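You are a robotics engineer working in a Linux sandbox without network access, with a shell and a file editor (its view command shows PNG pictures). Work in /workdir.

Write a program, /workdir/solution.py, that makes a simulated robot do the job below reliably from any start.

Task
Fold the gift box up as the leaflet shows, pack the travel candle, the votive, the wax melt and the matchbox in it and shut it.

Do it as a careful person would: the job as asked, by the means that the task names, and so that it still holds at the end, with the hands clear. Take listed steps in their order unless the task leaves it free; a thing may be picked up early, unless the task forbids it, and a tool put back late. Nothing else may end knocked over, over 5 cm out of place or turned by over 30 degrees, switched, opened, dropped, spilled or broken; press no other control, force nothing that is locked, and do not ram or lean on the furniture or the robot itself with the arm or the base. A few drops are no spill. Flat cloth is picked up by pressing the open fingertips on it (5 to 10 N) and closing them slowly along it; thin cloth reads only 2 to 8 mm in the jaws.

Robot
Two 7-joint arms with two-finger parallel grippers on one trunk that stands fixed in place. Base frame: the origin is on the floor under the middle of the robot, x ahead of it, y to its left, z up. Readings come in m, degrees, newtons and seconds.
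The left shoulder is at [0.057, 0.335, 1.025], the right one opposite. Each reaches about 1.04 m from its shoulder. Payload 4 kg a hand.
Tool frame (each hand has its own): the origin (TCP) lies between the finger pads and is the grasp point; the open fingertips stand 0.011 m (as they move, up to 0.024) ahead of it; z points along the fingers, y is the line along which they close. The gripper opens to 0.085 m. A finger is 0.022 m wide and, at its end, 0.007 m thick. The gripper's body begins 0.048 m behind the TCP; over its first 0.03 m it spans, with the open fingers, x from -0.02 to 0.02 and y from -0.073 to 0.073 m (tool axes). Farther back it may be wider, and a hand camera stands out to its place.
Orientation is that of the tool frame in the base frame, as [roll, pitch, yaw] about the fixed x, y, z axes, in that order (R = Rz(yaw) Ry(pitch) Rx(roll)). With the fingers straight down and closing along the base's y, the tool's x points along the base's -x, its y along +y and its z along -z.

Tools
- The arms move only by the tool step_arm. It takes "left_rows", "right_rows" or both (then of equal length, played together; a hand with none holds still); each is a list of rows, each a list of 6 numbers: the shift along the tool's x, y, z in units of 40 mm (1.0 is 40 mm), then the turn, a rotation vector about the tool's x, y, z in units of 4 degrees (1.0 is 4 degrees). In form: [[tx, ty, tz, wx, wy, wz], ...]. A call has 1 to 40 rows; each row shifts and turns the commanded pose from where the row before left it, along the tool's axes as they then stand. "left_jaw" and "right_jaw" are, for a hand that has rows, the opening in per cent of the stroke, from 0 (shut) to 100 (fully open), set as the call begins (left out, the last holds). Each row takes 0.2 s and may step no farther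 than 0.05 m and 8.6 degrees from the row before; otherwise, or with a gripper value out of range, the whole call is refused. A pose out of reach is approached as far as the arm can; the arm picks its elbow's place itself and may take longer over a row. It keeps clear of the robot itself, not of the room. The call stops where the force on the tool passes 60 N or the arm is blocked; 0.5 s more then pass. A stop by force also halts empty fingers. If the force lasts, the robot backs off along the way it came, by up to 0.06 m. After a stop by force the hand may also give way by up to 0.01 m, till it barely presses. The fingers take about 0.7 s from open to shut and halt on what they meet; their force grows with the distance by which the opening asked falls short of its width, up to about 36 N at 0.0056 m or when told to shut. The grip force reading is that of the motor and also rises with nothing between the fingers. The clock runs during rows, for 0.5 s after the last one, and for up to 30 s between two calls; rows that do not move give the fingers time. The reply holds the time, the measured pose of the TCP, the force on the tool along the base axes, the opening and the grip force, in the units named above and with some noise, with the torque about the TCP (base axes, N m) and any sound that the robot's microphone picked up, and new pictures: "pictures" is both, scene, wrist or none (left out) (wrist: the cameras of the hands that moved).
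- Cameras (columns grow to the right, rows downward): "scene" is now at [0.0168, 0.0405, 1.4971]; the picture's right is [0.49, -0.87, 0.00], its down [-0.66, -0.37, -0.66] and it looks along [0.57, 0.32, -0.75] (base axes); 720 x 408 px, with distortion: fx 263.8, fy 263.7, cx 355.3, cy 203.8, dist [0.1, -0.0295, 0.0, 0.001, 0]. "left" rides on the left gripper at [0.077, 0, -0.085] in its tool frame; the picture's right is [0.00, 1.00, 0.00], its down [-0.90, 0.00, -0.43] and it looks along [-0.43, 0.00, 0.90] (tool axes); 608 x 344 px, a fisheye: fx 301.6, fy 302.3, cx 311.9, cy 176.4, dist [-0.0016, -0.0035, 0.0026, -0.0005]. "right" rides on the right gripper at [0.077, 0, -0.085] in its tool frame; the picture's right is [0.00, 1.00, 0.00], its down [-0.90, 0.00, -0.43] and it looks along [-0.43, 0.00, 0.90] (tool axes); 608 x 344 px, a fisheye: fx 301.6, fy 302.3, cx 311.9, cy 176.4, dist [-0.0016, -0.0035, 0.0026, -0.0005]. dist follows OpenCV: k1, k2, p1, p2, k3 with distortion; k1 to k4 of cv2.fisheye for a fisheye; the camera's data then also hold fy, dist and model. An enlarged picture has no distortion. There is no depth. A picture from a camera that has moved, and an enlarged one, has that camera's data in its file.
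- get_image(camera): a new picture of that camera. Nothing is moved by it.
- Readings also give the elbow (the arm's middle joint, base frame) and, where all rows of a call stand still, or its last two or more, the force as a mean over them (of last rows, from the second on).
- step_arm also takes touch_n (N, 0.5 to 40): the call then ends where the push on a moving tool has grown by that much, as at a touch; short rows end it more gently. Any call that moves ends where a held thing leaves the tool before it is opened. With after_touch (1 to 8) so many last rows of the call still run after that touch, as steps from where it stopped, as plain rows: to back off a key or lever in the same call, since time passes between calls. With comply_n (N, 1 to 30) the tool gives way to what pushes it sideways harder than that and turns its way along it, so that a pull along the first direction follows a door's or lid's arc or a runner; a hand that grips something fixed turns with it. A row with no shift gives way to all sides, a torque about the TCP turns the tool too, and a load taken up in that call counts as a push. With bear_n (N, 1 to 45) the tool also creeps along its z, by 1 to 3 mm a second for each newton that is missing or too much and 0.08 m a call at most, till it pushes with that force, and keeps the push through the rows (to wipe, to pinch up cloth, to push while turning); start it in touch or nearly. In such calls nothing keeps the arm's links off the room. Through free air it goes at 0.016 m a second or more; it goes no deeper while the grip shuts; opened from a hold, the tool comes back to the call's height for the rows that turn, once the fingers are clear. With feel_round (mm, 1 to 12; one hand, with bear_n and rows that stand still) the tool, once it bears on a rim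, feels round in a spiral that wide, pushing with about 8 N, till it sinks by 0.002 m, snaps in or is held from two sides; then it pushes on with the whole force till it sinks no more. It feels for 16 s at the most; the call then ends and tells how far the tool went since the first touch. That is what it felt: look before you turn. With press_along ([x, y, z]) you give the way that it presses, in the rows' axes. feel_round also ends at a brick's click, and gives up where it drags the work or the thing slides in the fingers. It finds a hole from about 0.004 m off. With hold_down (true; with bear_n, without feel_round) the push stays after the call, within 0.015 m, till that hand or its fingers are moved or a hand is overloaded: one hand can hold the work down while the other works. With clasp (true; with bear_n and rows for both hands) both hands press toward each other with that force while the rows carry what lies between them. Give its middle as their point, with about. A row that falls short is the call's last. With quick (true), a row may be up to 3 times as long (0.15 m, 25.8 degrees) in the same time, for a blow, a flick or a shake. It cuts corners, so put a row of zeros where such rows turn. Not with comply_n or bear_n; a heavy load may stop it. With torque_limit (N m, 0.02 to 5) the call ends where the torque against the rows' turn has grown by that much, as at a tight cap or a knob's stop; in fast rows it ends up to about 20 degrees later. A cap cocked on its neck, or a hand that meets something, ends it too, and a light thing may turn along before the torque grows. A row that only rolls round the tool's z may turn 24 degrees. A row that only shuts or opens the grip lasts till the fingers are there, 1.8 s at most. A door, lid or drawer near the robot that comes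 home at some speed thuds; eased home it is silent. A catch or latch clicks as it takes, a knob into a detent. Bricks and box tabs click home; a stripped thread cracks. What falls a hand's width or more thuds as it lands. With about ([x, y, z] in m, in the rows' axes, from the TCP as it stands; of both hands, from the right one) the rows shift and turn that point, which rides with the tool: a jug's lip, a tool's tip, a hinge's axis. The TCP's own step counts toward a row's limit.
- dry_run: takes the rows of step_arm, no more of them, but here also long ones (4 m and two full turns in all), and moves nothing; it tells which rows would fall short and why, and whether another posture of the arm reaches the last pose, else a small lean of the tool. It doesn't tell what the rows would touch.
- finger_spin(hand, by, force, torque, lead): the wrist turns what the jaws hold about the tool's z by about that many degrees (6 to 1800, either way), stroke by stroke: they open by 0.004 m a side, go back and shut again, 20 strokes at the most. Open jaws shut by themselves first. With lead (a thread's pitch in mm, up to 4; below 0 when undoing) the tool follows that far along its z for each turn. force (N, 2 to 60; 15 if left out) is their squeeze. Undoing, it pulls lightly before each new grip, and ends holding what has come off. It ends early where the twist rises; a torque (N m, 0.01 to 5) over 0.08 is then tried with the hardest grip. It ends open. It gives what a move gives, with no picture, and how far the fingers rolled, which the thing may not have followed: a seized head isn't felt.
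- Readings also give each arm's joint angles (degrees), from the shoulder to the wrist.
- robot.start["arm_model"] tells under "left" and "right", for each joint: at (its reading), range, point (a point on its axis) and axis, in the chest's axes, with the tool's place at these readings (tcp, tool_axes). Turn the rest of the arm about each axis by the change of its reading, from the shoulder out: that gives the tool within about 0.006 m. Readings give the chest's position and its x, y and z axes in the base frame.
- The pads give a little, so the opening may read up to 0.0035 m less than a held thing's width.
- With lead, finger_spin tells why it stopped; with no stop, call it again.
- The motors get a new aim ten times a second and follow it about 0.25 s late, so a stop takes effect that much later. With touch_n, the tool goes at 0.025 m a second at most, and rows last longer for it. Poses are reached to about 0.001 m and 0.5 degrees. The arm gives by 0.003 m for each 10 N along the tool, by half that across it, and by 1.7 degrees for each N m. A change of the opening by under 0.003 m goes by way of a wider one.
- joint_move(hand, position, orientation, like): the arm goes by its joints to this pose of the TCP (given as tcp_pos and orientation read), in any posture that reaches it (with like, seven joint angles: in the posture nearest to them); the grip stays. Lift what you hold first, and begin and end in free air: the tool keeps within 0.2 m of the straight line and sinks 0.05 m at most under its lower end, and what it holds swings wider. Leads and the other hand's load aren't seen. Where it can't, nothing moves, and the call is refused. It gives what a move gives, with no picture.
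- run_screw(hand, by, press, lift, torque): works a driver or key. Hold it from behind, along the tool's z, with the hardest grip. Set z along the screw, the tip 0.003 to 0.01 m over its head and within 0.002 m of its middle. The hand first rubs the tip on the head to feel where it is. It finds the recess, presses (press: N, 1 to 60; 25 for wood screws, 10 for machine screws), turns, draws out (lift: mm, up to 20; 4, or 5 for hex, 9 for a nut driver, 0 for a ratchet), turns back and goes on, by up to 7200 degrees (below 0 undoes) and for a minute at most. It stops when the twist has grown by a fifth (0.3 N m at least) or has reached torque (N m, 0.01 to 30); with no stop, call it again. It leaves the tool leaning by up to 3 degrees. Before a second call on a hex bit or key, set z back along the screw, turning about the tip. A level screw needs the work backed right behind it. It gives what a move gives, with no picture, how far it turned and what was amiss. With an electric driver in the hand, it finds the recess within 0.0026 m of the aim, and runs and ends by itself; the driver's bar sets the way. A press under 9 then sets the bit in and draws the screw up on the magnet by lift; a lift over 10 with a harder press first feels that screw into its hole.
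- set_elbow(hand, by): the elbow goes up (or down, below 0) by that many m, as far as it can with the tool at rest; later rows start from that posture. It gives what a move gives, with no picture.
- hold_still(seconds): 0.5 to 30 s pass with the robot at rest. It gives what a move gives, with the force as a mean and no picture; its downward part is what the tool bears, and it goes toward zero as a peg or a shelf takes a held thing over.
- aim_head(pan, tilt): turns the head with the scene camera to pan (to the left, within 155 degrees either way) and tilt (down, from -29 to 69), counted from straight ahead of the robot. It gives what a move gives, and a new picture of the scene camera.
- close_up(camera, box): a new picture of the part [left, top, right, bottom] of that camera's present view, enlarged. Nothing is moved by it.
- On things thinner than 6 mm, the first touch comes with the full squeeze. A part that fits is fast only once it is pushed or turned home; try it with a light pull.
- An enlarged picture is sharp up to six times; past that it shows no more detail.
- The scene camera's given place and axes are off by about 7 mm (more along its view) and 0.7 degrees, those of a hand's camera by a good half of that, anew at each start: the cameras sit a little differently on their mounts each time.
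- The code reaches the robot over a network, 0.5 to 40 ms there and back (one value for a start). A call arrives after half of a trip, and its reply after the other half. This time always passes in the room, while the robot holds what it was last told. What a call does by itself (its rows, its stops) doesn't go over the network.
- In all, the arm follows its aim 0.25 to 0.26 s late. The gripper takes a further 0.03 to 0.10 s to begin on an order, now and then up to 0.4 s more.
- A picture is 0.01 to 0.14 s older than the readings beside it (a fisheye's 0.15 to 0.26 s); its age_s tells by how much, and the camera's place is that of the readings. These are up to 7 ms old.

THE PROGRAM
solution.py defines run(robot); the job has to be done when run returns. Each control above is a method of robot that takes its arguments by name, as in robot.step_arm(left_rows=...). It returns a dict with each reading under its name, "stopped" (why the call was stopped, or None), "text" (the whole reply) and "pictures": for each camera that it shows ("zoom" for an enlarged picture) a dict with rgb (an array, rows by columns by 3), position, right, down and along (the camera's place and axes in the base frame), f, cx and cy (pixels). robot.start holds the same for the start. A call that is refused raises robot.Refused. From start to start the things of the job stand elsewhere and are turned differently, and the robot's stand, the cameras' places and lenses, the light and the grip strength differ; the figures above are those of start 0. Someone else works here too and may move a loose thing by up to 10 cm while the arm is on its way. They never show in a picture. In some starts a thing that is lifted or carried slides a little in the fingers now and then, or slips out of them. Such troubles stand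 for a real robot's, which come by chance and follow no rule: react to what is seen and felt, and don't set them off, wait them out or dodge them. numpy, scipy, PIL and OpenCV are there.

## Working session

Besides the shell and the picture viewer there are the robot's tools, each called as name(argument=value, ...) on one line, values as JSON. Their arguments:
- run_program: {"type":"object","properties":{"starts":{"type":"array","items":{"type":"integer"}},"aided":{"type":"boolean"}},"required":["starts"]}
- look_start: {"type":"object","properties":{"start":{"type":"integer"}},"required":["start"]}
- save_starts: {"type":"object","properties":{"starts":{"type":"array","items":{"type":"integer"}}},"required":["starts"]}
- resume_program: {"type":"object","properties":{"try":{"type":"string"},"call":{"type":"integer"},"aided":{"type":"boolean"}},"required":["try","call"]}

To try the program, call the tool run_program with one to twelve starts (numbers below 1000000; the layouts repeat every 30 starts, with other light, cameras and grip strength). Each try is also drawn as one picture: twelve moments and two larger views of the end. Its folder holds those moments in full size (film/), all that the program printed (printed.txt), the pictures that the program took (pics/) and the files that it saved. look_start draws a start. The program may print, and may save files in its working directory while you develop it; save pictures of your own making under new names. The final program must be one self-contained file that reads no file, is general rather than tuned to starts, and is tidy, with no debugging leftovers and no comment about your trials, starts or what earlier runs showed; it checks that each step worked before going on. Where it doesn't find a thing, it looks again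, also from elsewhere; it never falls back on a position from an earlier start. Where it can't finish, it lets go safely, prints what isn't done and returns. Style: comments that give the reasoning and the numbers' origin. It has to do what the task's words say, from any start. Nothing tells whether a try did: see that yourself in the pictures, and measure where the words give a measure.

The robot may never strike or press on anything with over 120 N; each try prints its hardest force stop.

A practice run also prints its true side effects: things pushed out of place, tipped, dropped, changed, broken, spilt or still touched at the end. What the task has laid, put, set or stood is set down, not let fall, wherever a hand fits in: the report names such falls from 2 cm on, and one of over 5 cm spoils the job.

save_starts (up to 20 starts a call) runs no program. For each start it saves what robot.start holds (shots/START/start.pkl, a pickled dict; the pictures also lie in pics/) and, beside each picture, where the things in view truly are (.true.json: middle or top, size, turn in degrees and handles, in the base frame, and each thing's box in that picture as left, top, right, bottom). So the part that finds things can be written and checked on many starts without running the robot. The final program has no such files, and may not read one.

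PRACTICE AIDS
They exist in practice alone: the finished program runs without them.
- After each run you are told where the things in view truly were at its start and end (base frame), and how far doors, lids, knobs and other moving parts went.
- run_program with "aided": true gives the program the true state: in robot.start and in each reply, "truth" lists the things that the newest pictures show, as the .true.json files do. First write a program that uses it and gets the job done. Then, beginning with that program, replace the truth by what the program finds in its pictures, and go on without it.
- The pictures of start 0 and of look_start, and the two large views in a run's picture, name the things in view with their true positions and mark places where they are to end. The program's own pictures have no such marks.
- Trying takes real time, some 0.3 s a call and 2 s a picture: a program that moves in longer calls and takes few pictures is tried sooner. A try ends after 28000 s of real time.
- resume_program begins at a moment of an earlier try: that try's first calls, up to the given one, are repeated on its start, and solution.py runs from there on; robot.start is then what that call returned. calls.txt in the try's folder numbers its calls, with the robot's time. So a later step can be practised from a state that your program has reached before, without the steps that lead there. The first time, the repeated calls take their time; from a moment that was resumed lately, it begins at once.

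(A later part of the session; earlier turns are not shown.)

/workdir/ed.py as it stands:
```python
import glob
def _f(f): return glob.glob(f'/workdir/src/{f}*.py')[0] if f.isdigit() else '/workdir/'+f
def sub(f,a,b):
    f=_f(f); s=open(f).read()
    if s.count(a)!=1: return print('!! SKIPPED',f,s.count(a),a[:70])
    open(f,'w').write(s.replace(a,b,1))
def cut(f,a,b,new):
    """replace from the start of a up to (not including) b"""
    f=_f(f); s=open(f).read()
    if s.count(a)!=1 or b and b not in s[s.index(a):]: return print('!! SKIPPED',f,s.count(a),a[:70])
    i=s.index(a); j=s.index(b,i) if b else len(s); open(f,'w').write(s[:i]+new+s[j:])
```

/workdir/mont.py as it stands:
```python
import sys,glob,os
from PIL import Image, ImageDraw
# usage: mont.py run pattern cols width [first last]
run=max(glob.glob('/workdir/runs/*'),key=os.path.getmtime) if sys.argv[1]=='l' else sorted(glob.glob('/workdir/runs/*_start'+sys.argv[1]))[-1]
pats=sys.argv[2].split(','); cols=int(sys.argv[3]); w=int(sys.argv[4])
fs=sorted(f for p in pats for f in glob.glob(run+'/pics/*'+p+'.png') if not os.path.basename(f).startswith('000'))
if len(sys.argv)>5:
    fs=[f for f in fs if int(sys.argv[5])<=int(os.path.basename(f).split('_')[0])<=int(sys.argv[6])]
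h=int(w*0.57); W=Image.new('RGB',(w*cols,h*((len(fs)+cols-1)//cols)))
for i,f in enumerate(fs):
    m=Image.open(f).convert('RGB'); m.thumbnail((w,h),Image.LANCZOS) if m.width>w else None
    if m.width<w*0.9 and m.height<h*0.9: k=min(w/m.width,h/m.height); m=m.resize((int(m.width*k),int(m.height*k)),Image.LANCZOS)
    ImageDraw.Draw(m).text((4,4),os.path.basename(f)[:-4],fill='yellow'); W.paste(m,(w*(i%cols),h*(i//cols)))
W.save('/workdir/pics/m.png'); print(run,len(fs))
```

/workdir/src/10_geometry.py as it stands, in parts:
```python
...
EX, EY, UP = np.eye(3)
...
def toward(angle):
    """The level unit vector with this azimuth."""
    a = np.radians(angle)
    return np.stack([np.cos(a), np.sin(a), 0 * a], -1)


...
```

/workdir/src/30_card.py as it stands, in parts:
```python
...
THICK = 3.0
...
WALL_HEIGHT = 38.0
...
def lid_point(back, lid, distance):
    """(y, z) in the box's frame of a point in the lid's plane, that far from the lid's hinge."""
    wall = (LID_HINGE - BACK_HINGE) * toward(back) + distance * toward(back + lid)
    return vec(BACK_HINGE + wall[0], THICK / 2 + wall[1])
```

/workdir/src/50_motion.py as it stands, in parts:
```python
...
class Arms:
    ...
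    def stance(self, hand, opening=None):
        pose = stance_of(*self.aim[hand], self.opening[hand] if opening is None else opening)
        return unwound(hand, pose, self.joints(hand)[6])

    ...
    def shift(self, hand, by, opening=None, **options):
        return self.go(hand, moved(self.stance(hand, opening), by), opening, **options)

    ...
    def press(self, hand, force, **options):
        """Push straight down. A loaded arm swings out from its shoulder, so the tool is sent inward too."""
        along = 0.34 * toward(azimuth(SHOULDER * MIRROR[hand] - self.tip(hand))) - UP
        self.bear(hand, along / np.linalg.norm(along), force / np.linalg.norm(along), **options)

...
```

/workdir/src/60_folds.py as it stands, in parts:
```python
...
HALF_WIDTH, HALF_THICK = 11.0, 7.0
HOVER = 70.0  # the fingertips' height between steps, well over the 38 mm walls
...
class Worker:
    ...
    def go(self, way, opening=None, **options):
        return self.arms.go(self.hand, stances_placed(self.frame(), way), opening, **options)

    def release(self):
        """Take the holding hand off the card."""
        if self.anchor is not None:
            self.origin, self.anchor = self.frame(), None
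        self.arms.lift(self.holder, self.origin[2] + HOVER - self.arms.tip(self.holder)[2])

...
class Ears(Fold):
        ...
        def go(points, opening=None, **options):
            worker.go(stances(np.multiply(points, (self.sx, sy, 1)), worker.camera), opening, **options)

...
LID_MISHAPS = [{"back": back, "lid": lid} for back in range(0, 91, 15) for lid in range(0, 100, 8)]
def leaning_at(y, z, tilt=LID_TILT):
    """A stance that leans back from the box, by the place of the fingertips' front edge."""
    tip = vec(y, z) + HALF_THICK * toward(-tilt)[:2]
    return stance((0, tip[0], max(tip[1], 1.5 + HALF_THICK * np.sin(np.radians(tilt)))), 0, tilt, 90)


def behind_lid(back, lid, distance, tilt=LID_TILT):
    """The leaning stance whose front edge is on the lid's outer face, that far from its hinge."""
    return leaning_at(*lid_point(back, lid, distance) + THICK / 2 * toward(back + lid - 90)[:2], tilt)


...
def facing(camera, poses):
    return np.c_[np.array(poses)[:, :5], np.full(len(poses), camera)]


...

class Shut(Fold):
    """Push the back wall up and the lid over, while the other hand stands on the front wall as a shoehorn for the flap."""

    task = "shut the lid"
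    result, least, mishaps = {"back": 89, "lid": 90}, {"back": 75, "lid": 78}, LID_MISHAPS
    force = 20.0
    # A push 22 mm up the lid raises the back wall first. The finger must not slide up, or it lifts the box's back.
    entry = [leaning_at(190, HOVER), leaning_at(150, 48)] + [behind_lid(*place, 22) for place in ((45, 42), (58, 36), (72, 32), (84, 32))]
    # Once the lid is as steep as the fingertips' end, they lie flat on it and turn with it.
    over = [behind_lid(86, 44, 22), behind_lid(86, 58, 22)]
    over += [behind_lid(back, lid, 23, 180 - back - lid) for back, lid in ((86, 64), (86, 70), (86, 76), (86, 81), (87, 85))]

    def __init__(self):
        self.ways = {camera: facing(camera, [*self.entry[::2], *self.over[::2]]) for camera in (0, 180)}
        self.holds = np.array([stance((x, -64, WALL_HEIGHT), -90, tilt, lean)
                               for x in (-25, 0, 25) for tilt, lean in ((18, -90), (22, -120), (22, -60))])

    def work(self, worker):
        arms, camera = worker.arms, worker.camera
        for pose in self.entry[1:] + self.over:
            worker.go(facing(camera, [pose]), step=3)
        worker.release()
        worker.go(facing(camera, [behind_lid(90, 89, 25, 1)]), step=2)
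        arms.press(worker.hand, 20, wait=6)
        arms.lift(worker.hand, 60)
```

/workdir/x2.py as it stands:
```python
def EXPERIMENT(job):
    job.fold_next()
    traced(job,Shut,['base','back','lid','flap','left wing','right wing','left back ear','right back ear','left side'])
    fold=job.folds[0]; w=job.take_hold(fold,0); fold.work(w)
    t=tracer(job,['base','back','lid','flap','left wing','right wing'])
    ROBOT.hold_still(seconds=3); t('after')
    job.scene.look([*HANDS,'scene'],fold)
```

```bash
cd /workdir; cat src/80_*.py
```

```text
# ---------------------------------------------------------------------------------------------
# Handling the four things
# ---------------------------------------------------------------------------------------------

CARRY = 48.0  # a carried thing's foot clears the walls by 10 mm, and could fall less than 50
GRIP_HEIGHT = 5.0  # the fingertips' height over a gripped thing's foot
# Where each thing goes in the box. Found by search: things and 12.6 mm fingers stay 4.5 mm from the
# walls, the ears and what is packed already, and the things stay clear of the flap and the wings.
SLOTS = {"travel candle": (-28.5, 28), "votive": (33, 31), "wax melt": (-26, -24), "matchbox": (35, -21)}


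class Handler:
    """Picks things up and sets them down."""

    def __init__(self, scene):
        self.scene, self.arms = scene, scene.arms

    @staticmethod
    def grasps(thing, tilts):
        """Stances that close on the thing's width. A lean across that brings far things within reach."""
        cameras = np.arange(0, 360, 15) if thing.round else thing.heading + vec(0, 180)
        poses = []
        for camera, tilt, side in itertools.product(cameras, tilts, (0, 180)):
            low = GRIP_HEIGHT + 0.6 * HALF_WIDTH * np.sin(np.radians(tilt))
            past = toward(camera + side) * (low - 0.6 * thing.height) * np.tan(np.radians(tilt))
            poses.append(stance(thing.foot + past + UP * low, camera, tilt, camera + side))
        return np.array(poses)

    def best_grasp(self, thing, hands=HANDS, tilts=(0,)):
        """The margin, hand and stance of the best grasp; of two good ones, that of the nearer arm."""
        planner = self.scene.planner(self.scene.card.changed({"z": self.scene.card["z"] - 8}), without=thing.name)
        nobody = np.zeros((1, 4))
        found = [(*planner.best_stance(hand, self.grasps(thing, tilts), nobody, self.opening(thing)), hand) for hand in hands]
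        margin, pose, hand = max(found, key=lambda f: min(f[0], 8) - np.linalg.norm(f[1][:3] - SHOULDER * MIRROR[f[2]]) / 100)
        return margin, hand, pose

    @staticmethod
    def opening(thing):
        return min(thing.width + 24, STROKE)

    def holds(self, hand, thing):
        return abs(self.arms.width(hand) - thing.width) < 8

    def pick(self, name, hand, tilts=(0,)):
        """Grip a thing and lift it. Returns it as gripped and the grasp, or None if it has to be planned anew."""
        scene, arms = self.scene, self.arms
        for _ in range(3):
            thing = scene.things[name]
            margin, _, grasp = self.best_grasp(thing, [hand], tilts)
            if margin < -4:
                return None
            scene.planner(scene.card).travel({hand: moved(grasp, UP * 60)}, {hand: self.opening(thing)})
            arms.grip(hand, self.opening(thing), wait=1)
            seen = find_thing(scene.view(hand), name, scene.ground, thing.foot, 130, 1.0)
            if seen is None:
                self.find_again(name, hand)
                continue
            scene.things[name] = seen
            if np.linalg.norm(seen.foot - thing.foot) < 15 and (seen.round or abs(wrap(2 * (seen.heading - thing.heading))) < 30):
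                break
        else:
            return None
        grasp = moved(grasp, seen.foot - thing.foot)
        if not seen.round:
            turned = wrap(2 * (seen.heading - thing.heading)) / 2
            grasp = stances_placed(vec(*seen.foot, turned), moved(grasp, -seen.foot))
        arms.go(hand, [moved(grasp, UP * 45), moved(grasp, UP * (seen.height + 2))], step=20)
        if arms.go(hand, grasp, step=4, touch_n=5) and arms.tip(hand)[2] > grasp[2] + 3:
            arms.lift(hand)
            return None
        # Asking for 8 mm less than the width gives the full squeeze.
        arms.move({hand: stance_of(*arms.aim[hand], seen.width - 8)}, {hand: seen.width - 8}, wait=3)
        grasp = arms.stance(hand)
        arms.shift(hand, UP * CARRY, step=12)
        if self.holds(hand, seen):
            del scene.things[name]
            return seen, grasp
        self.find_again(name, hand)
        return None

    def find_again(self, name, hand):
        """Get the hand out of the way and look for a thing all over the table."""
        planner = self.scene.planner(self.scene.card)
        for each in (hand, other(hand)):
            planner.park(each)
            if self.scene.search_things([name]):
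                return
        raise Failed(f"lost sight of the {name}")

    def carry(self, hand, thing, grasp, foot, turned):
        """Carry the gripped thing to hang over a place, turned by that much; False if it slipped out."""
        goal = stances_placed(vec(*foot, turned), moved(grasp, -thing.foot))
        load = thing.points((0,)) - grasp[:3]
        self.scene.planner(self.scene.card).travel({hand: moved(goal, UP * (CARRY + thing.foot[2] - foot[2]))}, load={hand: load})
        return self.holds(hand, thing)

    def set_down(self, hand, thing, grasp, foot, turned):
        """Lower the thing until it stands, and let go. Returns by how much it came to rest too high."""
        arms = self.arms
        goal = stances_placed(vec(*foot, turned), moved(grasp, -thing.foot))
        arms.go(hand, np.r_[goal[:2], arms.stance(hand)[2], goal[3:]])
        arms.go(hand, moved(goal, -UP * 6), step=4, touch_n=3)
        high = arms.stance(hand)[2] - goal[2]
        if high > 12 and self.holds(hand, thing):
            arms.lift(hand, CARRY - high)
            return high
        arms.move({hand: stance_of(*arms.aim[hand], thing.width + 5)}, {hand: thing.width + 5}, wait=3)
        arms.lift(hand, HOVER)
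        return 0.0

    def set_aside(self, name, keep_clear):
        """Move a thing to a bare place, away from some points."""
        scene = self.scene
        for _ in range(4):
            thing = scene.things[name]
            _, hand, grasp = self.best_grasp(thing, tilts=(0, 15, 30, 42))
            if self.bare_place(thing, hand, grasp, keep_clear) is None:
                hand = other(hand)
            held = self.pick(name, hand, (0, 15, 30, 42))
            if held is None:
                continue
            thing, grasp = held
            foot = self.bare_place(thing, hand, grasp, keep_clear)
            if foot is not None and not self.carry(hand, thing, grasp, foot, 0):
                self.find_again(name, hand)
                continue
            place = thing.foot if foot is None else foot
            self.set_down(hand, thing, grasp, place, 0)
            scene.things[name] = Thing(name, place, thing.heading)
            if foot is not None:
                return
        raise Failed(f"could not move the {name} aside")

    def bare_place(self, thing, hand, grasp, keep_clear):
        """The nearest place for a thing with room for the fingers, in easy reach; None if there is none."""
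        places = bare_places(self.scene, keep_clear, [t.foot for t in self.scene.things.values() if t.name != thing.name])
        cost = np.linalg.norm(places - thing.foot, axis=1) + np.linalg.norm(places - keep_clear.mean(0), axis=1)
        planner = self.scene.planner(self.scene.card.changed({"z": self.scene.card["z"] - 8}), without=thing.name)
        for place in places[np.argsort(cost)][:150]:
            upright = stance(place + UP * GRIP_HEIGHT, grasp[5])
            if all(planner.sweep(hand, [pose], self.opening(thing))[0] > 4 for pose in (moved(grasp, place - thing.foot), upright)):
                return place
        return None

    def packing_stance(self, name):
        """The stance at a thing's slot. The camera points to the box's front, away from the standing lid."""
        return stances_placed(self.scene.card.frame(), stance((*SLOTS[name], THICK + GRIP_HEIGHT), -90))

    def put_in(self, hand, thing, grasp):
        """Set a gripped thing into its slot; False if it slipped out on the way."""
        scene, slot = self.scene, vec(*SLOTS[thing.name], THICK)
        turned = self.packing_stance(thing.name)[5] - grasp[5] - scene.card["yaw"]
        over = None
        for _ in range(6):
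            frame = scene.card.frame()
            if over is None or np.linalg.norm(frame[:2] - over[:2]) > 15:
                over = frame
                if not self.carry(hand, thing, grasp, placed(frame, slot), frame[3] + turned):
                    return False
                self.arms.grip(hand, self.arms.opening[hand], wait=1)
                scene.look([hand, "scene"])
                continue
            if not self.holds(hand, thing):
                return False
            high = self.set_down(hand, thing, grasp, placed(frame, slot), frame[3] + turned)
            if not high:
                scene.packed[thing.name] = Thing(thing.name, placed(frame, slot), frame[3] + 90)
                return True
            # It has met a wall's top, which is higher than any of the things, or else its neighbour.
            slot[:2] += np.sign(slot[:2]) * (vec(-1.5, -3.5) if high > 27.5 else vec(1.5, 3.0))
        raise Failed(f"the {thing.name} does not go into the box")

    def pack(self, name):
        scene = self.scene
        for _ in range(5):
            thing = scene.things[name]
            hands = [hand for hand in HANDS if postures(hand, self.packing_stance(name))[0][0] > -4]
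            if not hands:
                raise Failed("no arm reaches into the box")
            margin, hand, _ = self.best_grasp(thing, hands)
            if margin < 0:
                self.set_aside(name, scene.card.points())
                continue
            held = self.pick(name, hand)
            if held is None:
                continue
            if self.put_in(hand, *held):
                return
            self.find_again(name, hand)
        raise Failed(f"could not pack the {name}")


def bare_places(scene, keep_clear, taken):
    """Places on the table for a thing: 38 mm from its edge, 62 from some points and 90 from other things."""
    ground = scene.ground
    places = ground.grid[::3, ::3][ground.room[::3, ::3] > 38] * (1, 1, 0) + UP * scene.card["z"]
    places = places[cKDTree(keep_clear[:, :2]).query(places[:, :2])[0] > 62]
    return places[(cdist(places, np.reshape(taken, (-1, 3))) > 90).all(1)]


# ---------------------------------------------------------------------------------------------
# Sliding the box to where both arms can work on it
# ---------------------------------------------------------------------------------------------

FLAT_OUTLINE = np.vstack([along_outline(panel[3], 30) for panel in PANELS.values()])
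PIVOT = vec(0, 45, 0)  # the blank's middle
FOOTING = np.vstack([PANELS["base"][3], (0, 150, 0)])
LEAST_MARGIN, GOOD_MARGIN = -4.0, 6.0


def placed_all(frames, points):
    return points @ turn_about(UP, frames[:, 3]).transpose(0, 2, 1) + frames[:, None, :3]


class Stager:
    """Chooses working places and slides the box to them.

    It is slid by a standing side wall. The flat blank can only be drawn along under two fingertips,
    which slip too much to turn it, and is moved no farther than the first fold needs.
    """

    def __init__(self, scene, handler):
        self.scene, self.handler, self.arms = scene, handler, scene.arms
        points = scene.ground.points
        self.bare = Planner(self.arms, scene.card["z"], points)
        self.fixed = cKDTree(points[points[:, 2] < scene.ground.level + 5, :2])
        self.refusals = {}

    def walls(self):
        """The middles of the standing side walls, 24 mm up: there the fingers clear what is packed."""
        return [vec(sx * (SIDE_HINGE + 4), 0, 24) for sx, name in SIDE_NAME.items() if self.scene.card[f"{name} side"] > 55]

    def supported(self, frames):
        """Whether the base and the lid's middle lie on the table, and the blank is 22 mm from the fixed things."""
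        ground = self.scene.ground
        gaps = self.fixed.query(placed_all(frames, FLAT_OUTLINE)[..., :2], distance_upper_bound=50)[0].min(1)
        return (ground.at(ground.room, placed_all(frames, FOOTING)).min(1) >= 15) & (gaps >= 22)

    def margin(self, frame, fold):
        ground = self.scene.ground
        if ground.at(ground.room, placed(frame, fold.low_points())).min(initial=99) < 15:
            return HOPELESS
        return fold.plan(self.bare, frame)[0]

    def serves(self, frame, folds, needed):
        """Whether all the folds have that margin at a frame. One that hasn't is tried first next time."""
        for fold in sorted(folds, key=lambda fold: -self.refusals.get(fold, 0)):
            if self.margin(frame, fold) < needed:
                self.refusals[fold] = max(self.refusals.values(), default=0) + 1
                return False
        return True

    def candidates(self):
        """Frames for the blank, the likeliest first."""
        ground, here = self.scene.ground, self.scene.card.frame()
        yaws = range(0, 360, 15) if self.walls() else here[3:]
        frames = np.array([(x, y, here[2], yaw) for x in range(350, 680, 25) for y in range(-450, 451, 25) for yaw in yaws], float)
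        frames = frames[ground.at(ground.room, frames) > 70]
        frames = frames[self.supported(frames)]
        if not self.walls():
            return frames[np.argsort(np.linalg.norm(frames - here, axis=1))]
        # The arms do best with the blank midway between them, its lid pointing 15 degrees ahead of either side.
        middle = frames[:, :3] + toward(frames[:, 3] + 90) * 50
        askew = np.abs(np.abs(wrap(frames[:, 3] + 90)) - 75)
        cost = np.hypot(middle[:, 0] - 480, 0.7 * middle[:, 1]) + np.minimum(2 * askew, 60) + 0.3 * np.abs(wrap(frames[:, 3] - here[3]))
        return frames[np.argsort(cost)]

    def slides(self, goal):
        """Ways of frames from here to the goal that keep the blank on the table and off the fixed things."""
        ground, here = self.scene.ground, self.scene.card.frame()
        start, end = (placed(frame, PIVOT) for frame in (here, goal))
        turned = wrap(goal[3] - here[3])
        random = np.random.default_rng(0)
        for trial in range(40):
            aside = np.r_[random.normal(0, 45, 2), 0] * (trial > 2)
            shares = ((0, 1), (0, 0), (1, 1))[trial] if trial < 3 else np.sort(random.uniform(-0.2, 1.2, 2)).clip(0, 1)
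            ends = [start + share * (end - start) + aside for share in shares]
            way = sampled([stance(start, 0), stance(ends[0], 0), stance(ends[1], turned), stance(end, turned)], 15, 5)
            yaws = here[3] + way[:, 5]
            frames = np.c_[way[:, :3] - turn_about(UP, yaws) @ PIVOT, yaws]
            edges = placed_all(frames, FLAT_OUTLINE)
            gaps = self.fixed.query(edges[..., :2], distance_upper_bound=50)[0].min(1)
            gone = np.linalg.norm(way[:, :3] - start, axis=1)
            room = ground.at(ground.room, way)
            # The blank may start in touch with something, but must then draw away from it.
            if (gaps >= np.minimum(gaps[0] - 3 + 0.3 * gone, 18)).all() and room.min() > min(50, room[0] - 5):
                yield frames, edges.reshape(-1, 3)

    def in_the_way(self, swept, working):
        """The things to move: those that the card would meet, and those where the fingers have to work."""
        return [name for name, thing in self.scene.things.items()
                if np.linalg.norm((swept - thing.foot)[:, :2], axis=1).min() < thing.radius + 12
                or np.linalg.norm((working - thing.foot)[:, :2], axis=1).min() < thing.radius + 28]

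    def driver(self, frames):
        """The margin, hand and stances that can slide the box along a way."""
        grips = itertools.product(self.walls(), (90, -90)) if self.walls() else itertools.product([UP * THICK], range(0, 360, 90))
        ways = [np.c_[placed_all(frames, point[None])[:, 0], np.zeros((len(frames), 2)), frames[:, 3] + side] for point, side in grips]
        options = [(self.bare.sweep(hand, way[np.r_[:len(way):4, -1]], self.opening())[0], hand, way) for hand in HANDS for way in ways]
        return max(options, key=lambda option: option[0] + min(postures(option[1], option[2][[0, -1]])[0].min(), 40) / 100)

    def opening(self):
        return 22.0 if self.walls() else STROKE

    def slide_to(self, goal):
        """The hand and stances of a slide, the points swept and the few things in its way; None if there is none."""
        slides = [(way, swept, self.in_the_way(swept, placed(goal, FLAT_OUTLINE))) for way, swept in self.slides(goal)]
        for way, swept, moves in sorted(slides, key=lambda slide: len(slide[2]) + len(slide[0]) / 100)[:3]:
            reach, hand, poses = self.driver(way)
            places = bare_places(self.scene, swept, [t.foot for name, t in self.scene.things.items() if name not in moves])
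            if reach > LEAST_MARGIN and len(places) >= 25 * len(moves):
                return hand, poses, swept, moves
        return None

    def working_place(self, folds):
        """The frame that serves the longest run of folds from the first on."""
        here = self.scene.card.frame()
        frames, folds = self.candidates()[:500], folds if self.walls() else folds[:1]
        for needed in (GOOD_MARGIN, 2, LEAST_MARGIN):
            best, count = None, 0
            for frame in [here] * bool(self.supported(here[None])[0]) + list(frames):
                if self.serves(frame, folds[:count + 1], needed) and (frame is here or self.slide_to(frame)):
                    best, count = frame, count + 1
                    while count < len(folds) and self.serves(frame, [folds[count]], needed):
                        count += 1
                    if count == len(folds):
                        break
            if count:
                return best
        raise Failed("found no place where both arms can work on the box")

    def slide(self, goal):
        scene, arms = self.scene, self.arms
        hand, way, swept, moves = self.slide_to(goal)
        before = scene.card.frame()
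        for name in moves:
            self.handler.set_aside(name, np.vstack([swept, scene.card.points()]))
        planner = scene.planner(scene.card)
        park = planner.parking_stance(other(hand), postures(hand, way[::3])[1])
        planner.travel({hand: moved(way[0], UP * HOVER), other(hand): park}, {hand: self.opening()})
        scene.look([hand, "scene"])
        now = scene.card.frame()
        start = stances_placed(vec(*now[:3], now[3] - before[3]), moved(way[0], -before[:3]))
        if np.linalg.norm(start - way[0]) > 15 or self.in_the_way(swept, swept[:1]):
            return
        way = way + np.linspace(1, 0, len(way))[:, None] * (start - way[0])
        arms.go(hand, [moved(start, UP * 40), moved(start, UP * 18)], step=20)
        if self.walls():
            if not arms.go(hand, start, step=4, touch_n=3):
                arms.go(hand, start, 0, wait=3)
                arms.go(hand, way, step=25, wait=1)
                arms.go(hand, way[-1], self.opening(), wait=2)
        else:
            arms.touch(hand, -UP * 26)
            arms.bear(hand, -UP, 8, wait=3)
            # The card follows by about five sixths.
            way[:, :3] = arms.stance(hand)[:3] + 1.2 * (way[:, :3] - start[:3])
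            arms.go(hand, way, step=10, bear_n=8)
        arms.lift(hand, HOVER + 40)
        scene.card = scene.card.changed({"x": goal[0], "y": goal[1], "yaw": goal[3]})
        scene.card = scene.refound([scene.close_up(goal[:3], 400)])
        scene.look([hand, "scene"])

    def stage(self, folds):
        """See to it that the first of these folds can be done. A slide serves as many of them as it can."""
        scene, goal = self.scene, None
        for _ in range(7):
            here = scene.card.frame()
            arrived = goal is not None and np.linalg.norm(placed(here, FLAT_OUTLINE) - placed(goal, FLAT_OUTLINE), axis=1).max() < 12
            if arrived or self.serves(here, folds[:1], 0):
                working = placed(here, folds[0].low_points(45))
                for name in self.in_the_way(scene.card.points(), working):
                    self.handler.set_aside(name, np.vstack([scene.card.points(), placed(here, FLAT_OUTLINE), working]))
                return
            if goal is None or not self.walls() or self.slide_to(goal) is None:
                goal = self.working_place(folds)
            if (goal != here).any():
                self.slide(goal)
        raise Failed("could not slide the box to a working place")
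```

```bash
cd /workdir; ./L 60 0 v | cut -d' ' -f3- | sed 's/LS=.*RBE=[0-9/]*$//' | cut -c1-200; ls; ls runs/064_start60 runs/064_start60/pics | head -80
```

```text
/workdir/runs/064_start60
set_elbow right
look3 preview 0.81 at [485 186 213] err [-0.9 1.1] -0.5 front=90 top=87/92 inner=92/87 back=9 lid=15 flap=92 
look1 0.96 at [486 189 212] err [1.6 2.6] -0.2 front=90 top=87/92 inner=92/87 back=8/11 lid=14 flap=90 
hold 0.9s worker right cam (-90, -180 margin 16 holder [-17.3 -13.6 7.2] [8.4 27 62.9] [1.3 -1 22.3]
look3 0.83 at [483 186 213] err [-1.6 -0.1] -0.7 front=91 top=87/92 inner=92/87 back=43/91 lid=24 flap=93 
set_elbow left
set_elbow right
look3 preview 0.94 at [485 186 213] err [0.5 -1.2] -0.8 front=87 top=87/92 inner=92/87 back=43/91 lid=24 flap=93 
look1 0.84 at [483 187 213] err [-1.7 1.5] -1.5 front=87 top=87/92 inner=92/87 back=46/91 lid=23 flap=89/92 
hold 0.7s worker right cam 180 margin 16 holder [-23.7 -65 37.4] [-1 21.9 122.7] [-0.7 0.1 17.4]
work:1419 L[-22.4 -64.8 37.3]F[0 -0 21] R[-1 156.4 44.3]F[-0 -0 1] w0,0 base=-2 back=43 lid=25 flap=92 LW=92 RW=93 LBE=94? RBE=96? LS=89 box [-0.4 -0.6] -0.8
work:1419 L[-22.5 -65.1 37.3]F[0 -1 21] R[-0.8 97.6 45.1]F[1 -1 -0] w0,0 base=-2 back=51 lid=30 flap=92? LW=92 RW=93 LBE=94 RBE=91 LS=89? box [-0.4 -0.6] -0.8
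work:1419 L[-22.5 -65.1 37.1]F[-0 -3 21] R[-0.3 89 49.8]F[-0 0 -1] w0,0 base=-3 back=55 lid=31 flap=92? LW=92 RW=93 LBE=94 RBE=91 LS=89? box [-0.4 -0.6] -0.8
work:1419 L[-22.5 -65.2 37.1]F[0 -2 20] R[0.4 78 53.6]F[1 2 0] w0,0 base=-3 back=66 lid=31 flap=92? LW=92 RW=93 LBE=94 RBE=91 LS=89? box [-0.4 -0.6] -0.8
work:1419 L[-22.5 -64.8 37.1]F[-1 -1 19] R[-0 66.1 53.1]F[-1 1 0] w0,0 base=-2 back=80 lid=33 flap=92? LW=92 RW=93 LBE=94 RBE=91 LS=89? box [-0.4 -0.6] -0.8
work:1419 L[-22.6 -64.5 37.2]F[0 -0 21] R[0.8 59.7 51.4]F[-0 -0 0] w0,0 base=-2 back=87 lid=36 flap=92? LW=92 RW=93 LBE=94 RBE=91 LS=89? box [-0.4 -0.6] -0.8
work:1419 L[-22.6 -64.4 37.1]F[0 1 20] R[0.7 56.6 47.9]F[-0 1 1] w0,0 base=-1 back=91 lid=39 flap=92 LW=92? RW=93 LBE=94 RBE=91 LS=89? box [-0.4 -0.6] -0.8
work:1419 L[-22.6 -64.3 37.1]F[0 0 20] R[-0.2 55.7 46.5]F[-0 2 0] w0,0 base=0 back=91 lid=46 flap=92 LW=92? RW=93 LBE=94 RBE=91 LS=89? box [-0.4 -0.6] -0.8
work:1419 L[-22.6 -64.5 37.1]F[1 1 19] R[0.2 54.6 46.1]F[1 2 1] w0,0 base=0 back=91 lid=51 flap=92 LW=92? RW=93 LBE=94 RBE=92 LS=89? box [-0.4 -0.6] -0.8
work:1419 L[-22.6 -64.3 37.1]F[0 -1 20] R[0.1 53.5 44.1]F[0 2 4] w0,0 base=0 back=91 lid=58 flap=92 LW=92 RW=93 LBE=94 RBE=92 LS=89? box [-0.4 -0.6] -0.8
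work:1419 L[-22.6 -64.4 37.1]F[1 0 20] R[0.2 53.5 44.1]F[-0 2 3] w0,0 base=0 back=91 lid=60 flap=92 LW=92 RW=93 LBE=94 RBE=92 LS=89? box [-0.4 -0.6] -0.8
work:1419 L[-22.6 -64.4 37.1]F[-0 0 20] R[0 52.2 42.9]F[1 3 4] w0,0 base=0 back=91 lid=67 flap=92 LW=92 RW=93 LBE=94 RBE=93 LS=89? box [-0.4 -0.6] -0.8
release:1051 L[-19.7 -64.6 59.9]F[-0 -1 0] R[-0.4 53.9 43.7]F[1 2 5] w0,0 base=0 back=91 lid=63 flap=93 LW=92 RW=93 LBE=94 RBE=93 LS=89? box [-0.6 -2.9] -0.8
release:1051 L[-19.4 -64.7 71]F[-1 0 -0] R[-0.4 53.7 43.5]F[0 2 4] w0,0 base=0 back=91 lid=64 flap=93 LW=92 RW=93 LBE=94 RBE=93 LS=89? box [-0.6 -2.9] -0.8
work:1421 L[-20.3 -60.6 70.5]F[-1 -1 0] R[0.5 53.3 42.6]F[0 1 3] w0,0 base=0 back=91 lid=69 flap=93 LW=92 RW=93 LBE=94 RBE=93 LS=89? box [-0.6 -6.5] 0.2
press:776 L[-20.3 -60.6 70.7]F[0 -0 0] R[0.3 52.6 40]F[-1 0 15] w0,0 base=0 back=91 lid=76 flap=93 LW=92 RW=93 LBE=94 RBE=93 LS=89? box [-0.6 -6.5] 0.2
work:1423 L[-24.7 13.7 70.6]F[0 1 0] R[2 128.4 83.8]F[-0 0 2] w0,0 base=0 back=53 lid=37 flap=93 LW=92 RW=93 LBE=94 RBE=93? LS=89 box [3.9 -80.7] 0.2
work:1423 L[-24.7 13.7 70.6]F[0 -1 0] R[1.7 128.9 100.3]F[-0 -0 -0] w0,0 base=0 back=51 lid=35 flap=93 LW=92 RW=93 LBE=94 RBE=93? LS=89 box [3.9 -80.7] 0.2
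after L[-24.7 13.7 70.6]F[0 -1 0] R[1.7 128.9 100.3]F[-0 -0 -0] w0,0 base=0 back=51 lid=35 flap=93 LW=92 RW=93 box [3.9 -80.7] 0.2
look3 0.38 at [463 209 213] err [-2.2 -49.9] -0.2 front=87/89 top=87/92 inner=92/87 back=83/51 lid=21/35 flap=94 
B
L
M
collect.py
colours.py
dev.py
e.py
e1.py
e2.py
e3.py
e4.py
e5.py
e6.py
e7.py
ed.py
full.py
kin.py
lib.py
lint.py
mont.py
off.py
pics
runs
shots
solution.py
src
start0
t1.py
t10.py
t11.py
t12.py
t13.py
t14.py
t2.py
t3.py
t4.py
t5.py
t6.py
t7.py
t8.py
t9.py
top.py
vis.py
x1.py
x2.py
x3.py
runs/064_start60:
calls.txt
film
film.png
log.txt
pics
printed.txt
solution.py
views.pkl

runs/064_start60/pics:
421_zoom.json
421_zoom.png
424_left.json
424_left.png
425_right.json
425_right.png
426_zoom.json
426_zoom.png
430_right.json
430_right.png
441_left.json
441_left.png
442_right.json
442_right.png
443_zoom.json
443_zoom.png
447_left.json
447_left.png
448_right.json
448_right.png
449_zoom.json
449_zoom.png
453_right.json
453_right.png
455_zoom.json
455_zoom.png
458_zoom.json
458_zoom.png
460_zoom.json
460_zoom.png
462_zoom.json
462_zoom.png
464_zoom.json
464_zoom.png
466_zoom.json
466_zoom.png
468_zoom.json
468_zoom.png
470_zoom.json
470_zoom.png
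472_zoom.json
472_zoom.png
474_zoom.json
474_zoom.png
476_zoom.json
476_zoom.png
478_zoom.json
478_zoom.png
480_zoom.json
480_zoom.png
482_zoom.json
482_zoom.png
484_zoom.json
484_zoom.png
486_zoom.json
486_zoom.png
488_zoom.json
488_zoom.png
490_zoom.json
490_zoom.png
492_zoom.json
492_zoom.png
493_left.json
493_left.png
494_right.json
494_right.png
495_zoom.json
495_zoom.png
```

```bash
cd /workdir; ls pics start0/pics; python3 mont.py 60 zoom 4 400 455 492
```

```text
pics:
m.png
m0.png
m1.png
o.png

start0/pics:
000_left.json
000_left.png
000_right.json
000_right.png
000_scene.json
000_scene.png
/workdir/runs/064_start60 19
```

View /workdir/pics/m.png

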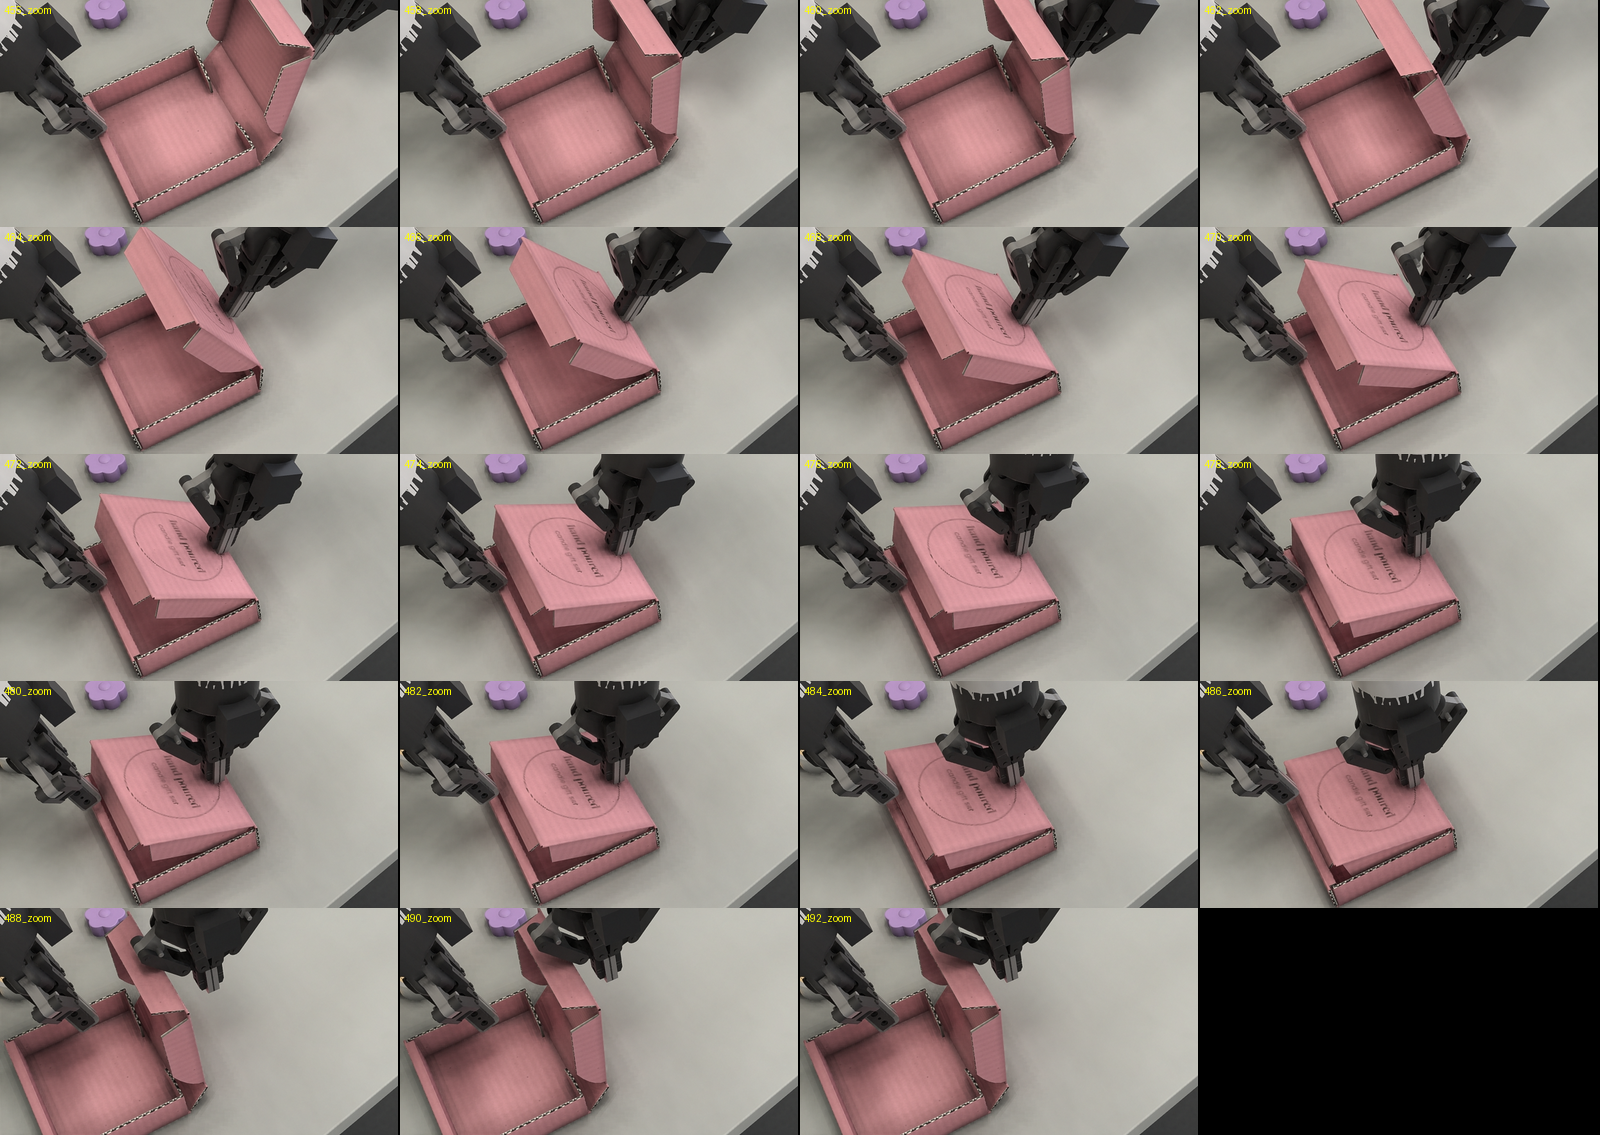

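```bash
cd /workdir; cat > e.py <<'EOF'
from ed import *
s=open('src/60_folds.py').read()
i=s.index('class Shut(Fold)')
s=s[:i]+'''def on_lid(back, lid, distance, tilt):
    """The leaning stance whose fingertips are pressed 2 mm into the lid, with their middle that far from its hinge."""
    lift = THICK / 2 + HALF_THICK * abs(np.sin(np.radians(back + lid + tilt))) - 2
    return stance((0, *lid_point(back, lid, distance) + lift * toward(back + lid - 90)[:2]), 0, tilt, 90)


class Shut(Fold):
    """Push the back wall up and the lid over, while the other hand stands on the front wall as a shoehorn for the flap."""

    task = "shut the lid"
    result, least, mishaps = {"back": 89, "lid": 90}, {"back": 75, "lid": 78}, LID_MISHAPS
    force = 20.0
    # A push 22 mm up the lid raises the back wall first. The finger must not slide up, or it lifts the box's back.
    entry = [leaning_at(190, HOVER), leaning_at(150, 48)] + [behind_lid(*place, 22) for place in ((45, 42), (58, 36), (72, 32), (84, 32), (86, 44))]
    over = [on_lid(*place) for place in ((91, 50, 24, 32), (91, 58, 32, 26), (91, 65, 41, 20), (91, 70, 50, 16),
                                         (86, 77, 50, 14), (86, 81, 50, 14), (86, 84, 50, 14), (86, 88, 50, 14))]

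    def __init__(self):
        self.ways = {camera: facing(camera, [*self.entry[::2], *self.over[1::2]]) for camera in (0, 180)}
        self.holds = np.array([stance((x, -64, WALL_HEIGHT), -90, tilt, lean)
                               for x in (-25, 0, 25) for tilt, lean in ((24, -90), (28, -120), (28, -60))])

    def work(self, worker):
        arms, camera = worker.arms, worker.camera
        worker.go(facing(camera, self.entry[1:]), step=5)
        for pose in self.over:
            worker.go(facing(camera, [pose]), step=3)
        worker.release()
        worker.go(facing(camera, [on_lid(91, 86, 54, 8)]), step=2)
        worker.go(facing(camera, [on_lid(91, 91, 58, 4)]), step=2)
        arms.press(worker.hand, 15, wait=6)
        for _ in range(7):
            arms.shift(worker.hand, UP * 5, step=2)
        arms.lift(worker.hand, 40)
'''
open('src/60_folds.py','w').write(s)
EOF
python3 e.py; ./B exp=x2.py from=062_start60:12
```

```text
062_start60 call 374
```

resume_program(try="062_start60", call=374, aided=true)

```text
start 60: the program ran to its end; ended at 659 s after 80 calls; force stops 0; side effects: gift lid is still touched; picture: runs/065_start60/film.png
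truly, at the start (base frame, m): gift box middle [0.604, 0.075, 0.741], turned -58.0 degrees; travel candle middle [0.481, 0.241, 0.753], turned 29.0 degrees; gift box inside top [0.606, 0.075, 0.743], turned -58.0 degrees; votive middle [0.729, -0.093, 0.754], turned 173.0 degrees; wax melt middle [0.65, 0.29, 0.749], turned 33.0 degrees; matchbox middle [0.821, 0.021, 0.748], turned 115.0 degrees; gift box right front ear middle [0.582, -0.044, 0.741], turned to 0.0 degrees (shut 90.0, open 0.0); gift box inner wall middle [0.5, 0.009, 0.741], turned to 0.0 degrees (shut 90.0, open 0.0); gift box wall top middle [0.517, 0.02, 0.741], turned to 0.0 degrees (shut 90.0, open 0.0); gift box front wall middle [0.535, 0.031, 0.741], turned to -0.0 degrees (shut 90.0, open 0.0); gift box left back ear middle [0.626, 0.193, 0.741], turned to 0.0 degrees (shut 90.0, open 0.0); gift box right side middle [0.651, -0.001, 0.741], turned to 0.0 degrees (shut 90.0, open 0.0); gift box left side middle [0.557, 0.15, 0.741], turned to 0.0 degrees (shut 90.0, open 0.0); leaflet middle [0.802, 0.427, 0.873], turned -47.0 degrees; gift box left lid wing middle [0.698, 0.227, 0.741], turned to 0.0 degrees (shut 90.0, open 0.0); gift box left front ear middle [0.488, 0.106, 0.741], turned to 0.0 degrees (shut 90.0, open 0.0)
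truly, at the end (base frame, m): gift box middle [0.466, 0.21, 0.741], turned -148.0 degrees; travel candle middle [0.561, 0.365, 0.753], turned 29.0 degrees; gift box inside top [0.467, 0.209, 0.743], turned -148.0 degrees; votive middle [0.729, -0.093, 0.754], turned 173.0 degrees; wax melt middle [0.65, 0.29, 0.749], turned 33.0 degrees; gift box lid flap middle [0.466, 0.21, 0.859], turned to 92.5 degrees (shut 90.0, open 0.0); gift box lid middle [0.49, 0.172, 0.82], turned to 64.0 degrees (shut 90.0, open 0.0); gift box wall top middle [0.433, 0.262, 0.776], turned to 91.4 degrees (shut 90.0, open 0.0); gift box left front ear middle [0.476, 0.289, 0.759], turned to 89.4 degrees (shut 90.0, open 0.0); gift box inner wall middle [0.435, 0.259, 0.759], turned to 87.4 degrees (shut 90.0, open 0.0); gift box front wall middle [0.431, 0.265, 0.759], turned to 89.1 degrees (shut 90.0, open 0.0); gift box left lid wing middle [0.54, 0.218, 0.814], turned to 92.4 degrees (shut 90.0, open 0.0); gift box right lid wing middle [0.428, 0.146, 0.814], turned to 92.8 degrees (shut 90.0, open 0.0); gift box left side middle [0.526, 0.249, 0.759], turned to 89.4 degrees (shut 90.0, open 0.0); gift box back wall middle [0.504, 0.149, 0.757], turned to 62.5 degrees (shut 90.0, open 0.0); gift box left back ear middle [0.542, 0.186, 0.759], turned to 88.5 degrees (shut 90.0, open 0.0)
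truly, parts that move: gift box right front ear turns from 90 (shut) to 0 (open) degrees: 0 at the start, 0 to 89.4 on the way, 89.4 at the end; gift box inner wall turns from 90 (shut) to 0 (open) degrees: 0 at the start, 0 to 87.4 on the way, 87.4 at the end; gift box wall top turns from 90 (shut) to 0 (open) degrees: 0 at the start, 0 to 91.5 on the way, 91.4 at the end; gift box front wall turns from 90 (shut) to 0 (open) degrees: -0 at the start, -0 to 89.1 on the way, 89.1 at the end; gift box left back ear turns from 90 (shut) to 0 (open) degrees: 0 at the start, 0 to 102.9 on the way, 88.5 at the end; gift box right side turns from 90 (shut) to 0 (open) degrees: 0 at the start, 0 to 89.1 on the way, 89.1 at the end; gift box left side turns from 90 (shut) to 0 (open) degrees: 0 at the start, 0 to 89.5 on the way, 89.4 at the end; gift box left lid wing turns from 90 (shut) to 0 (open) degrees: 0 at the start, 0 to 92.5 on the way, 92.4 at the end
```

```bash
cd /workdir; ./L 60 0 v | cut -d' ' -f3- | sed 's/LBE=.*LS=[0-9?]* //' | cut -c1-170
```

```text
/workdir/runs/065_start60
set_elbow right
look3 preview 0.82 at [485 186 213] err [-0.9 1] -0.5 front=90 top=87/92 inner=92/87 back=9 lid=14 flap=92 LS=86/89 LW=92 LFE=89 LBE=90/93 RS=90 RW=87/93 RFE=87/89 RBE=99
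look1 0.95 at [486 189 212] err [1.7 2.5] -0.2 front=90 top=87/92 inner=92/87 back=8/11 lid=13 flap=90 LS=86/89 LW=92 LFE=89 LBE=90/93 RS=90 RW=87/93 RFE=87/89 RBE=99/91
hold 0.8s worker right cam (-90, -180 margin 16 holder [-17.8 -13.6 7.3] [8.5 26.6 62.9] [1.7 -0.4 22.4]
look3 0.76 at [483 184 213] err [-3.1 -0.4] -0.6 front=91 top=87/92 inner=92/87 back=42/92 lid=27 flap=94 LS=85/89 LW=91 LFE=89 LBE=90/94 RS=89 RW=87/93 RFE=87/89 RBE=99/
set_elbow left
set_elbow right
look3 preview 0.94 at [485 185 213] err [-0 -0.6] -0.6 front=88 top=87/92 inner=92/87 back=42/92 lid=26 flap=92 LS=89 LW=92 LFE=89 LBE=90/94 RS=89 RW=87/93 RFE=86/89 RBE=
look1 0.69 at [483 187 213] err [-1.4 2] -1.3 front=88 top=87/92 inner=92/87 back=45/92 lid=25 flap=89/92 LS=88 LW=92 LFE=89 LBE=90/94 RS=89 RW=87/93 RFE=86/89 RBE=99/103
hold 0.7s worker right cam 180 margin 16 holder [-23.7 -64.5 37.6] [-1.4 28.1 122.6] [0.2 0.7 17.1]
work:1423 L[-22.8 -64 37.5]F[0 -1 20] R[-0.8 60.3 49.5]F[1 1 1] w0,0 base=-2 back=88 lid=35 flap=92? LW=92 RW=93 box [-0 -0.6] -0.6
work:1425 L[-22.7 -64.3 37.4]F[-1 -1 20] R[-1.7 46.6 51.5]F[1 2 1] w0,0 base=-2 back=91 lid=54 flap=92 LW=92 RW=93 box [-0 -0.6] -0.6
work:1425 L[-22.8 -64 37.4]F[-1 -1 20] R[-0.7 37.7 52.2]F[-1 1 -0] w0,0 base=-1 back=91 lid=61 flap=92 LW=92 RW=93 box [-0 -0.6] -0.6
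work:1425 L[-22.7 -64.1 37.4]F[-1 -0 19] R[-0.1 28.5 53.2]F[1 2 2] w0,0 base=-1 back=91 lid=67 flap=92 LW=92 RW=93 box [-0 -0.6] -0.6
work:1425 L[-22.7 -63.7 37.5]F[-1 1 20] R[-1 19.7 52.7]F[-1 3 3] w0,0 base=0 back=91 lid=70 flap=93 LW=92 RW=93 box [-0 -0.6] -0.6
work:1425 L[-22.7 -63.8 37.2]F[-0 1 19] R[-1.1 19.5 52.4]F[-1 -1 4] w0,0 base=0 back=91 lid=71 flap=93 LW=92 RW=93 box [-0 -0.6] -0.6
work:1425 L[-22.7 -64 37.1]F[-1 0 20] R[-1 18.8 48]F[-2 -1 2] w0,0 base=0 back=91 lid=76 flap=101 LW=92 RW=93 box [-0 -0.6] -0.6
work:1425 L[-22.7 -64 37.1]F[-1 0 20] R[-1.1 18.6 46.1]F[0 -1 3] w0,0 base=0 back=90 lid=79 flap=101 LW=92 RW=93 box [-0 -0.6] -0.6
work:1425 L[-22.7 -64 37.1]F[-1 0 20] R[-1.2 18.5 44]F[1 0 4] w0,0 base=0 back=90 lid=82 flap=102 LW=92 RW=93 box [-0 -0.6] -0.6
release:1051 L[-19.4 -65.8 59.9]F[1 -1 0] R[-0.8 18 41.8]F[-1 -1 2] w0,0 base=0 back=90 lid=85 flap=94 LW=92 RW=93 box [-0 -0.6] -0.6
release:1051 L[-19.4 -66 70.2]F[1 -0 -0] R[-0.8 18.2 41.6]F[-0 -0 2] w0,0 base=0 back=90 lid=86 flap=93 LW=92 RW=93 box [-0 -0.6] -0.6
work:1427 L[-19.2 -62.6 69.8]F[0 -0 0] R[-1.4 14.8 39.2]F[0 1 1] w0,0 base=0 back=91 lid=88 flap=93 LW=92 RW=93 box [0.1 -4.2] -0.6
work:1428 L[-19.4 -58.8 69.9]F[-1 0 0] R[-1 13.5 35.2]F[0 1 4] w0,0 base=0 back=91 lid=92 flap=93 LW=92 RW=93 box [0.1 -7.8] -0.6
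press:776 L[-19.2 -58.9 70]F[0 -0 -0] R[-1.2 13.8 34.5]F[1 1 12] w0,0 base=0 back=91 lid=92 flap=93 LW=92 RW=93 box [0.1 -7.8] -0.6
work:1431 L[-20.1 -58.4 70.2]F[-0 -0 0] R[-1.2 14 34.7]F[-2 -0 9] w0,0 base=0 back=90 lid=93 flap=93 LW=92 RW=93 box [0.1 -7.8] -0.6
work:1431 L[-22.6 -60.5 70.1]F[0 0 -0] R[-1.3 13.3 34.8]F[-2 0 4] w0,0 base=0 back=90 lid=94 flap=92 LW=92 RW=93 box [2.6 -5.8] -0.6
work:1431 L[-24 -60.8 70.1]F[0 -0 -0] R[-1.1 13.2 38.4]F[-0 0 1] w0,0 base=0 back=89 lid=90 flap=92 LW=92 RW=93 box [4 -5.5] -0.6
work:1431 L[-23.5 -59.9 70.1]F[-0 1 -0] R[-1.1 13.5 42.8]F[-0 1 0] w0,0 base=0 back=86 lid=88 flap=92 LW=92 RW=93 box [3.4 -6.4] -0.6
work:1431 L[-23.5 -59.9 70.1]F[0 1 -1] R[-0.8 13.9 48.2]F[-0 -0 0] w0,0 base=0 back=85 lid=84 flap=92 LW=92 RW=93 box [3.4 -6.4] -0.6
work:1431 L[-23.8 -58.5 70.1]F[1 -0 0] R[-0.4 15.4 53.6]F[0 2 1] w0,0 base=0 back=83 lid=81 flap=92 LW=92 RW=93 box [3.7 -7.7] -0.6
work:1431 L[-22.5 -54.6 70.1]F[-0 0 -0] R[-0.6 19.2 60.1]F[1 1 2] w0,0 base=0 back=81 lid=76 flap=92 LW=92 RW=93 box [2.4 -11.6] -0.6
work:1432 L[-23.5 -35.2 70.1]F[0 0 0] R[-0.7 37.6 98.7]F[0 0 1] w0,0 base=0 back=63 lid=64 flap=92 LW=92 RW=93 box [3 -31] -0.6
after L[-23.5 -35.2 70.1]F[0 0 0] R[-0.7 37.6 98.7]F[0 0 1] w0,0 base=0 back=62 lid=64 flap=92 LW=92 RW=93 box [3 -31] -0.6
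look3 0.74 at [470 205 211] err [0.8 -6.3] 0.6 front=81/89 top=87/91 inner=92/87 back=75/62 lid=50/64 flap=94 LS=91 LW=92 LFE=89 LBE=90 RS=88 RW=86/93 RFE=86/89 RBE=99/89
```

```bash
cd /workdir; ls runs | head -12; ls runs/001*/pics runs/002*/pics | head -60; grep -l leaflet -r t*.py e*.py 2>/dev/null
```

```text
003_start3
004_start3
005_start1
006_start1
007_start1
008_start1
009_start1
010_start1
011_start1
011_start28
012_start28
013_start1ls: cannot access 'runs/001*/pics': No such file or directory
ls: cannot access 'runs/002*/pics': No such file or directory
```

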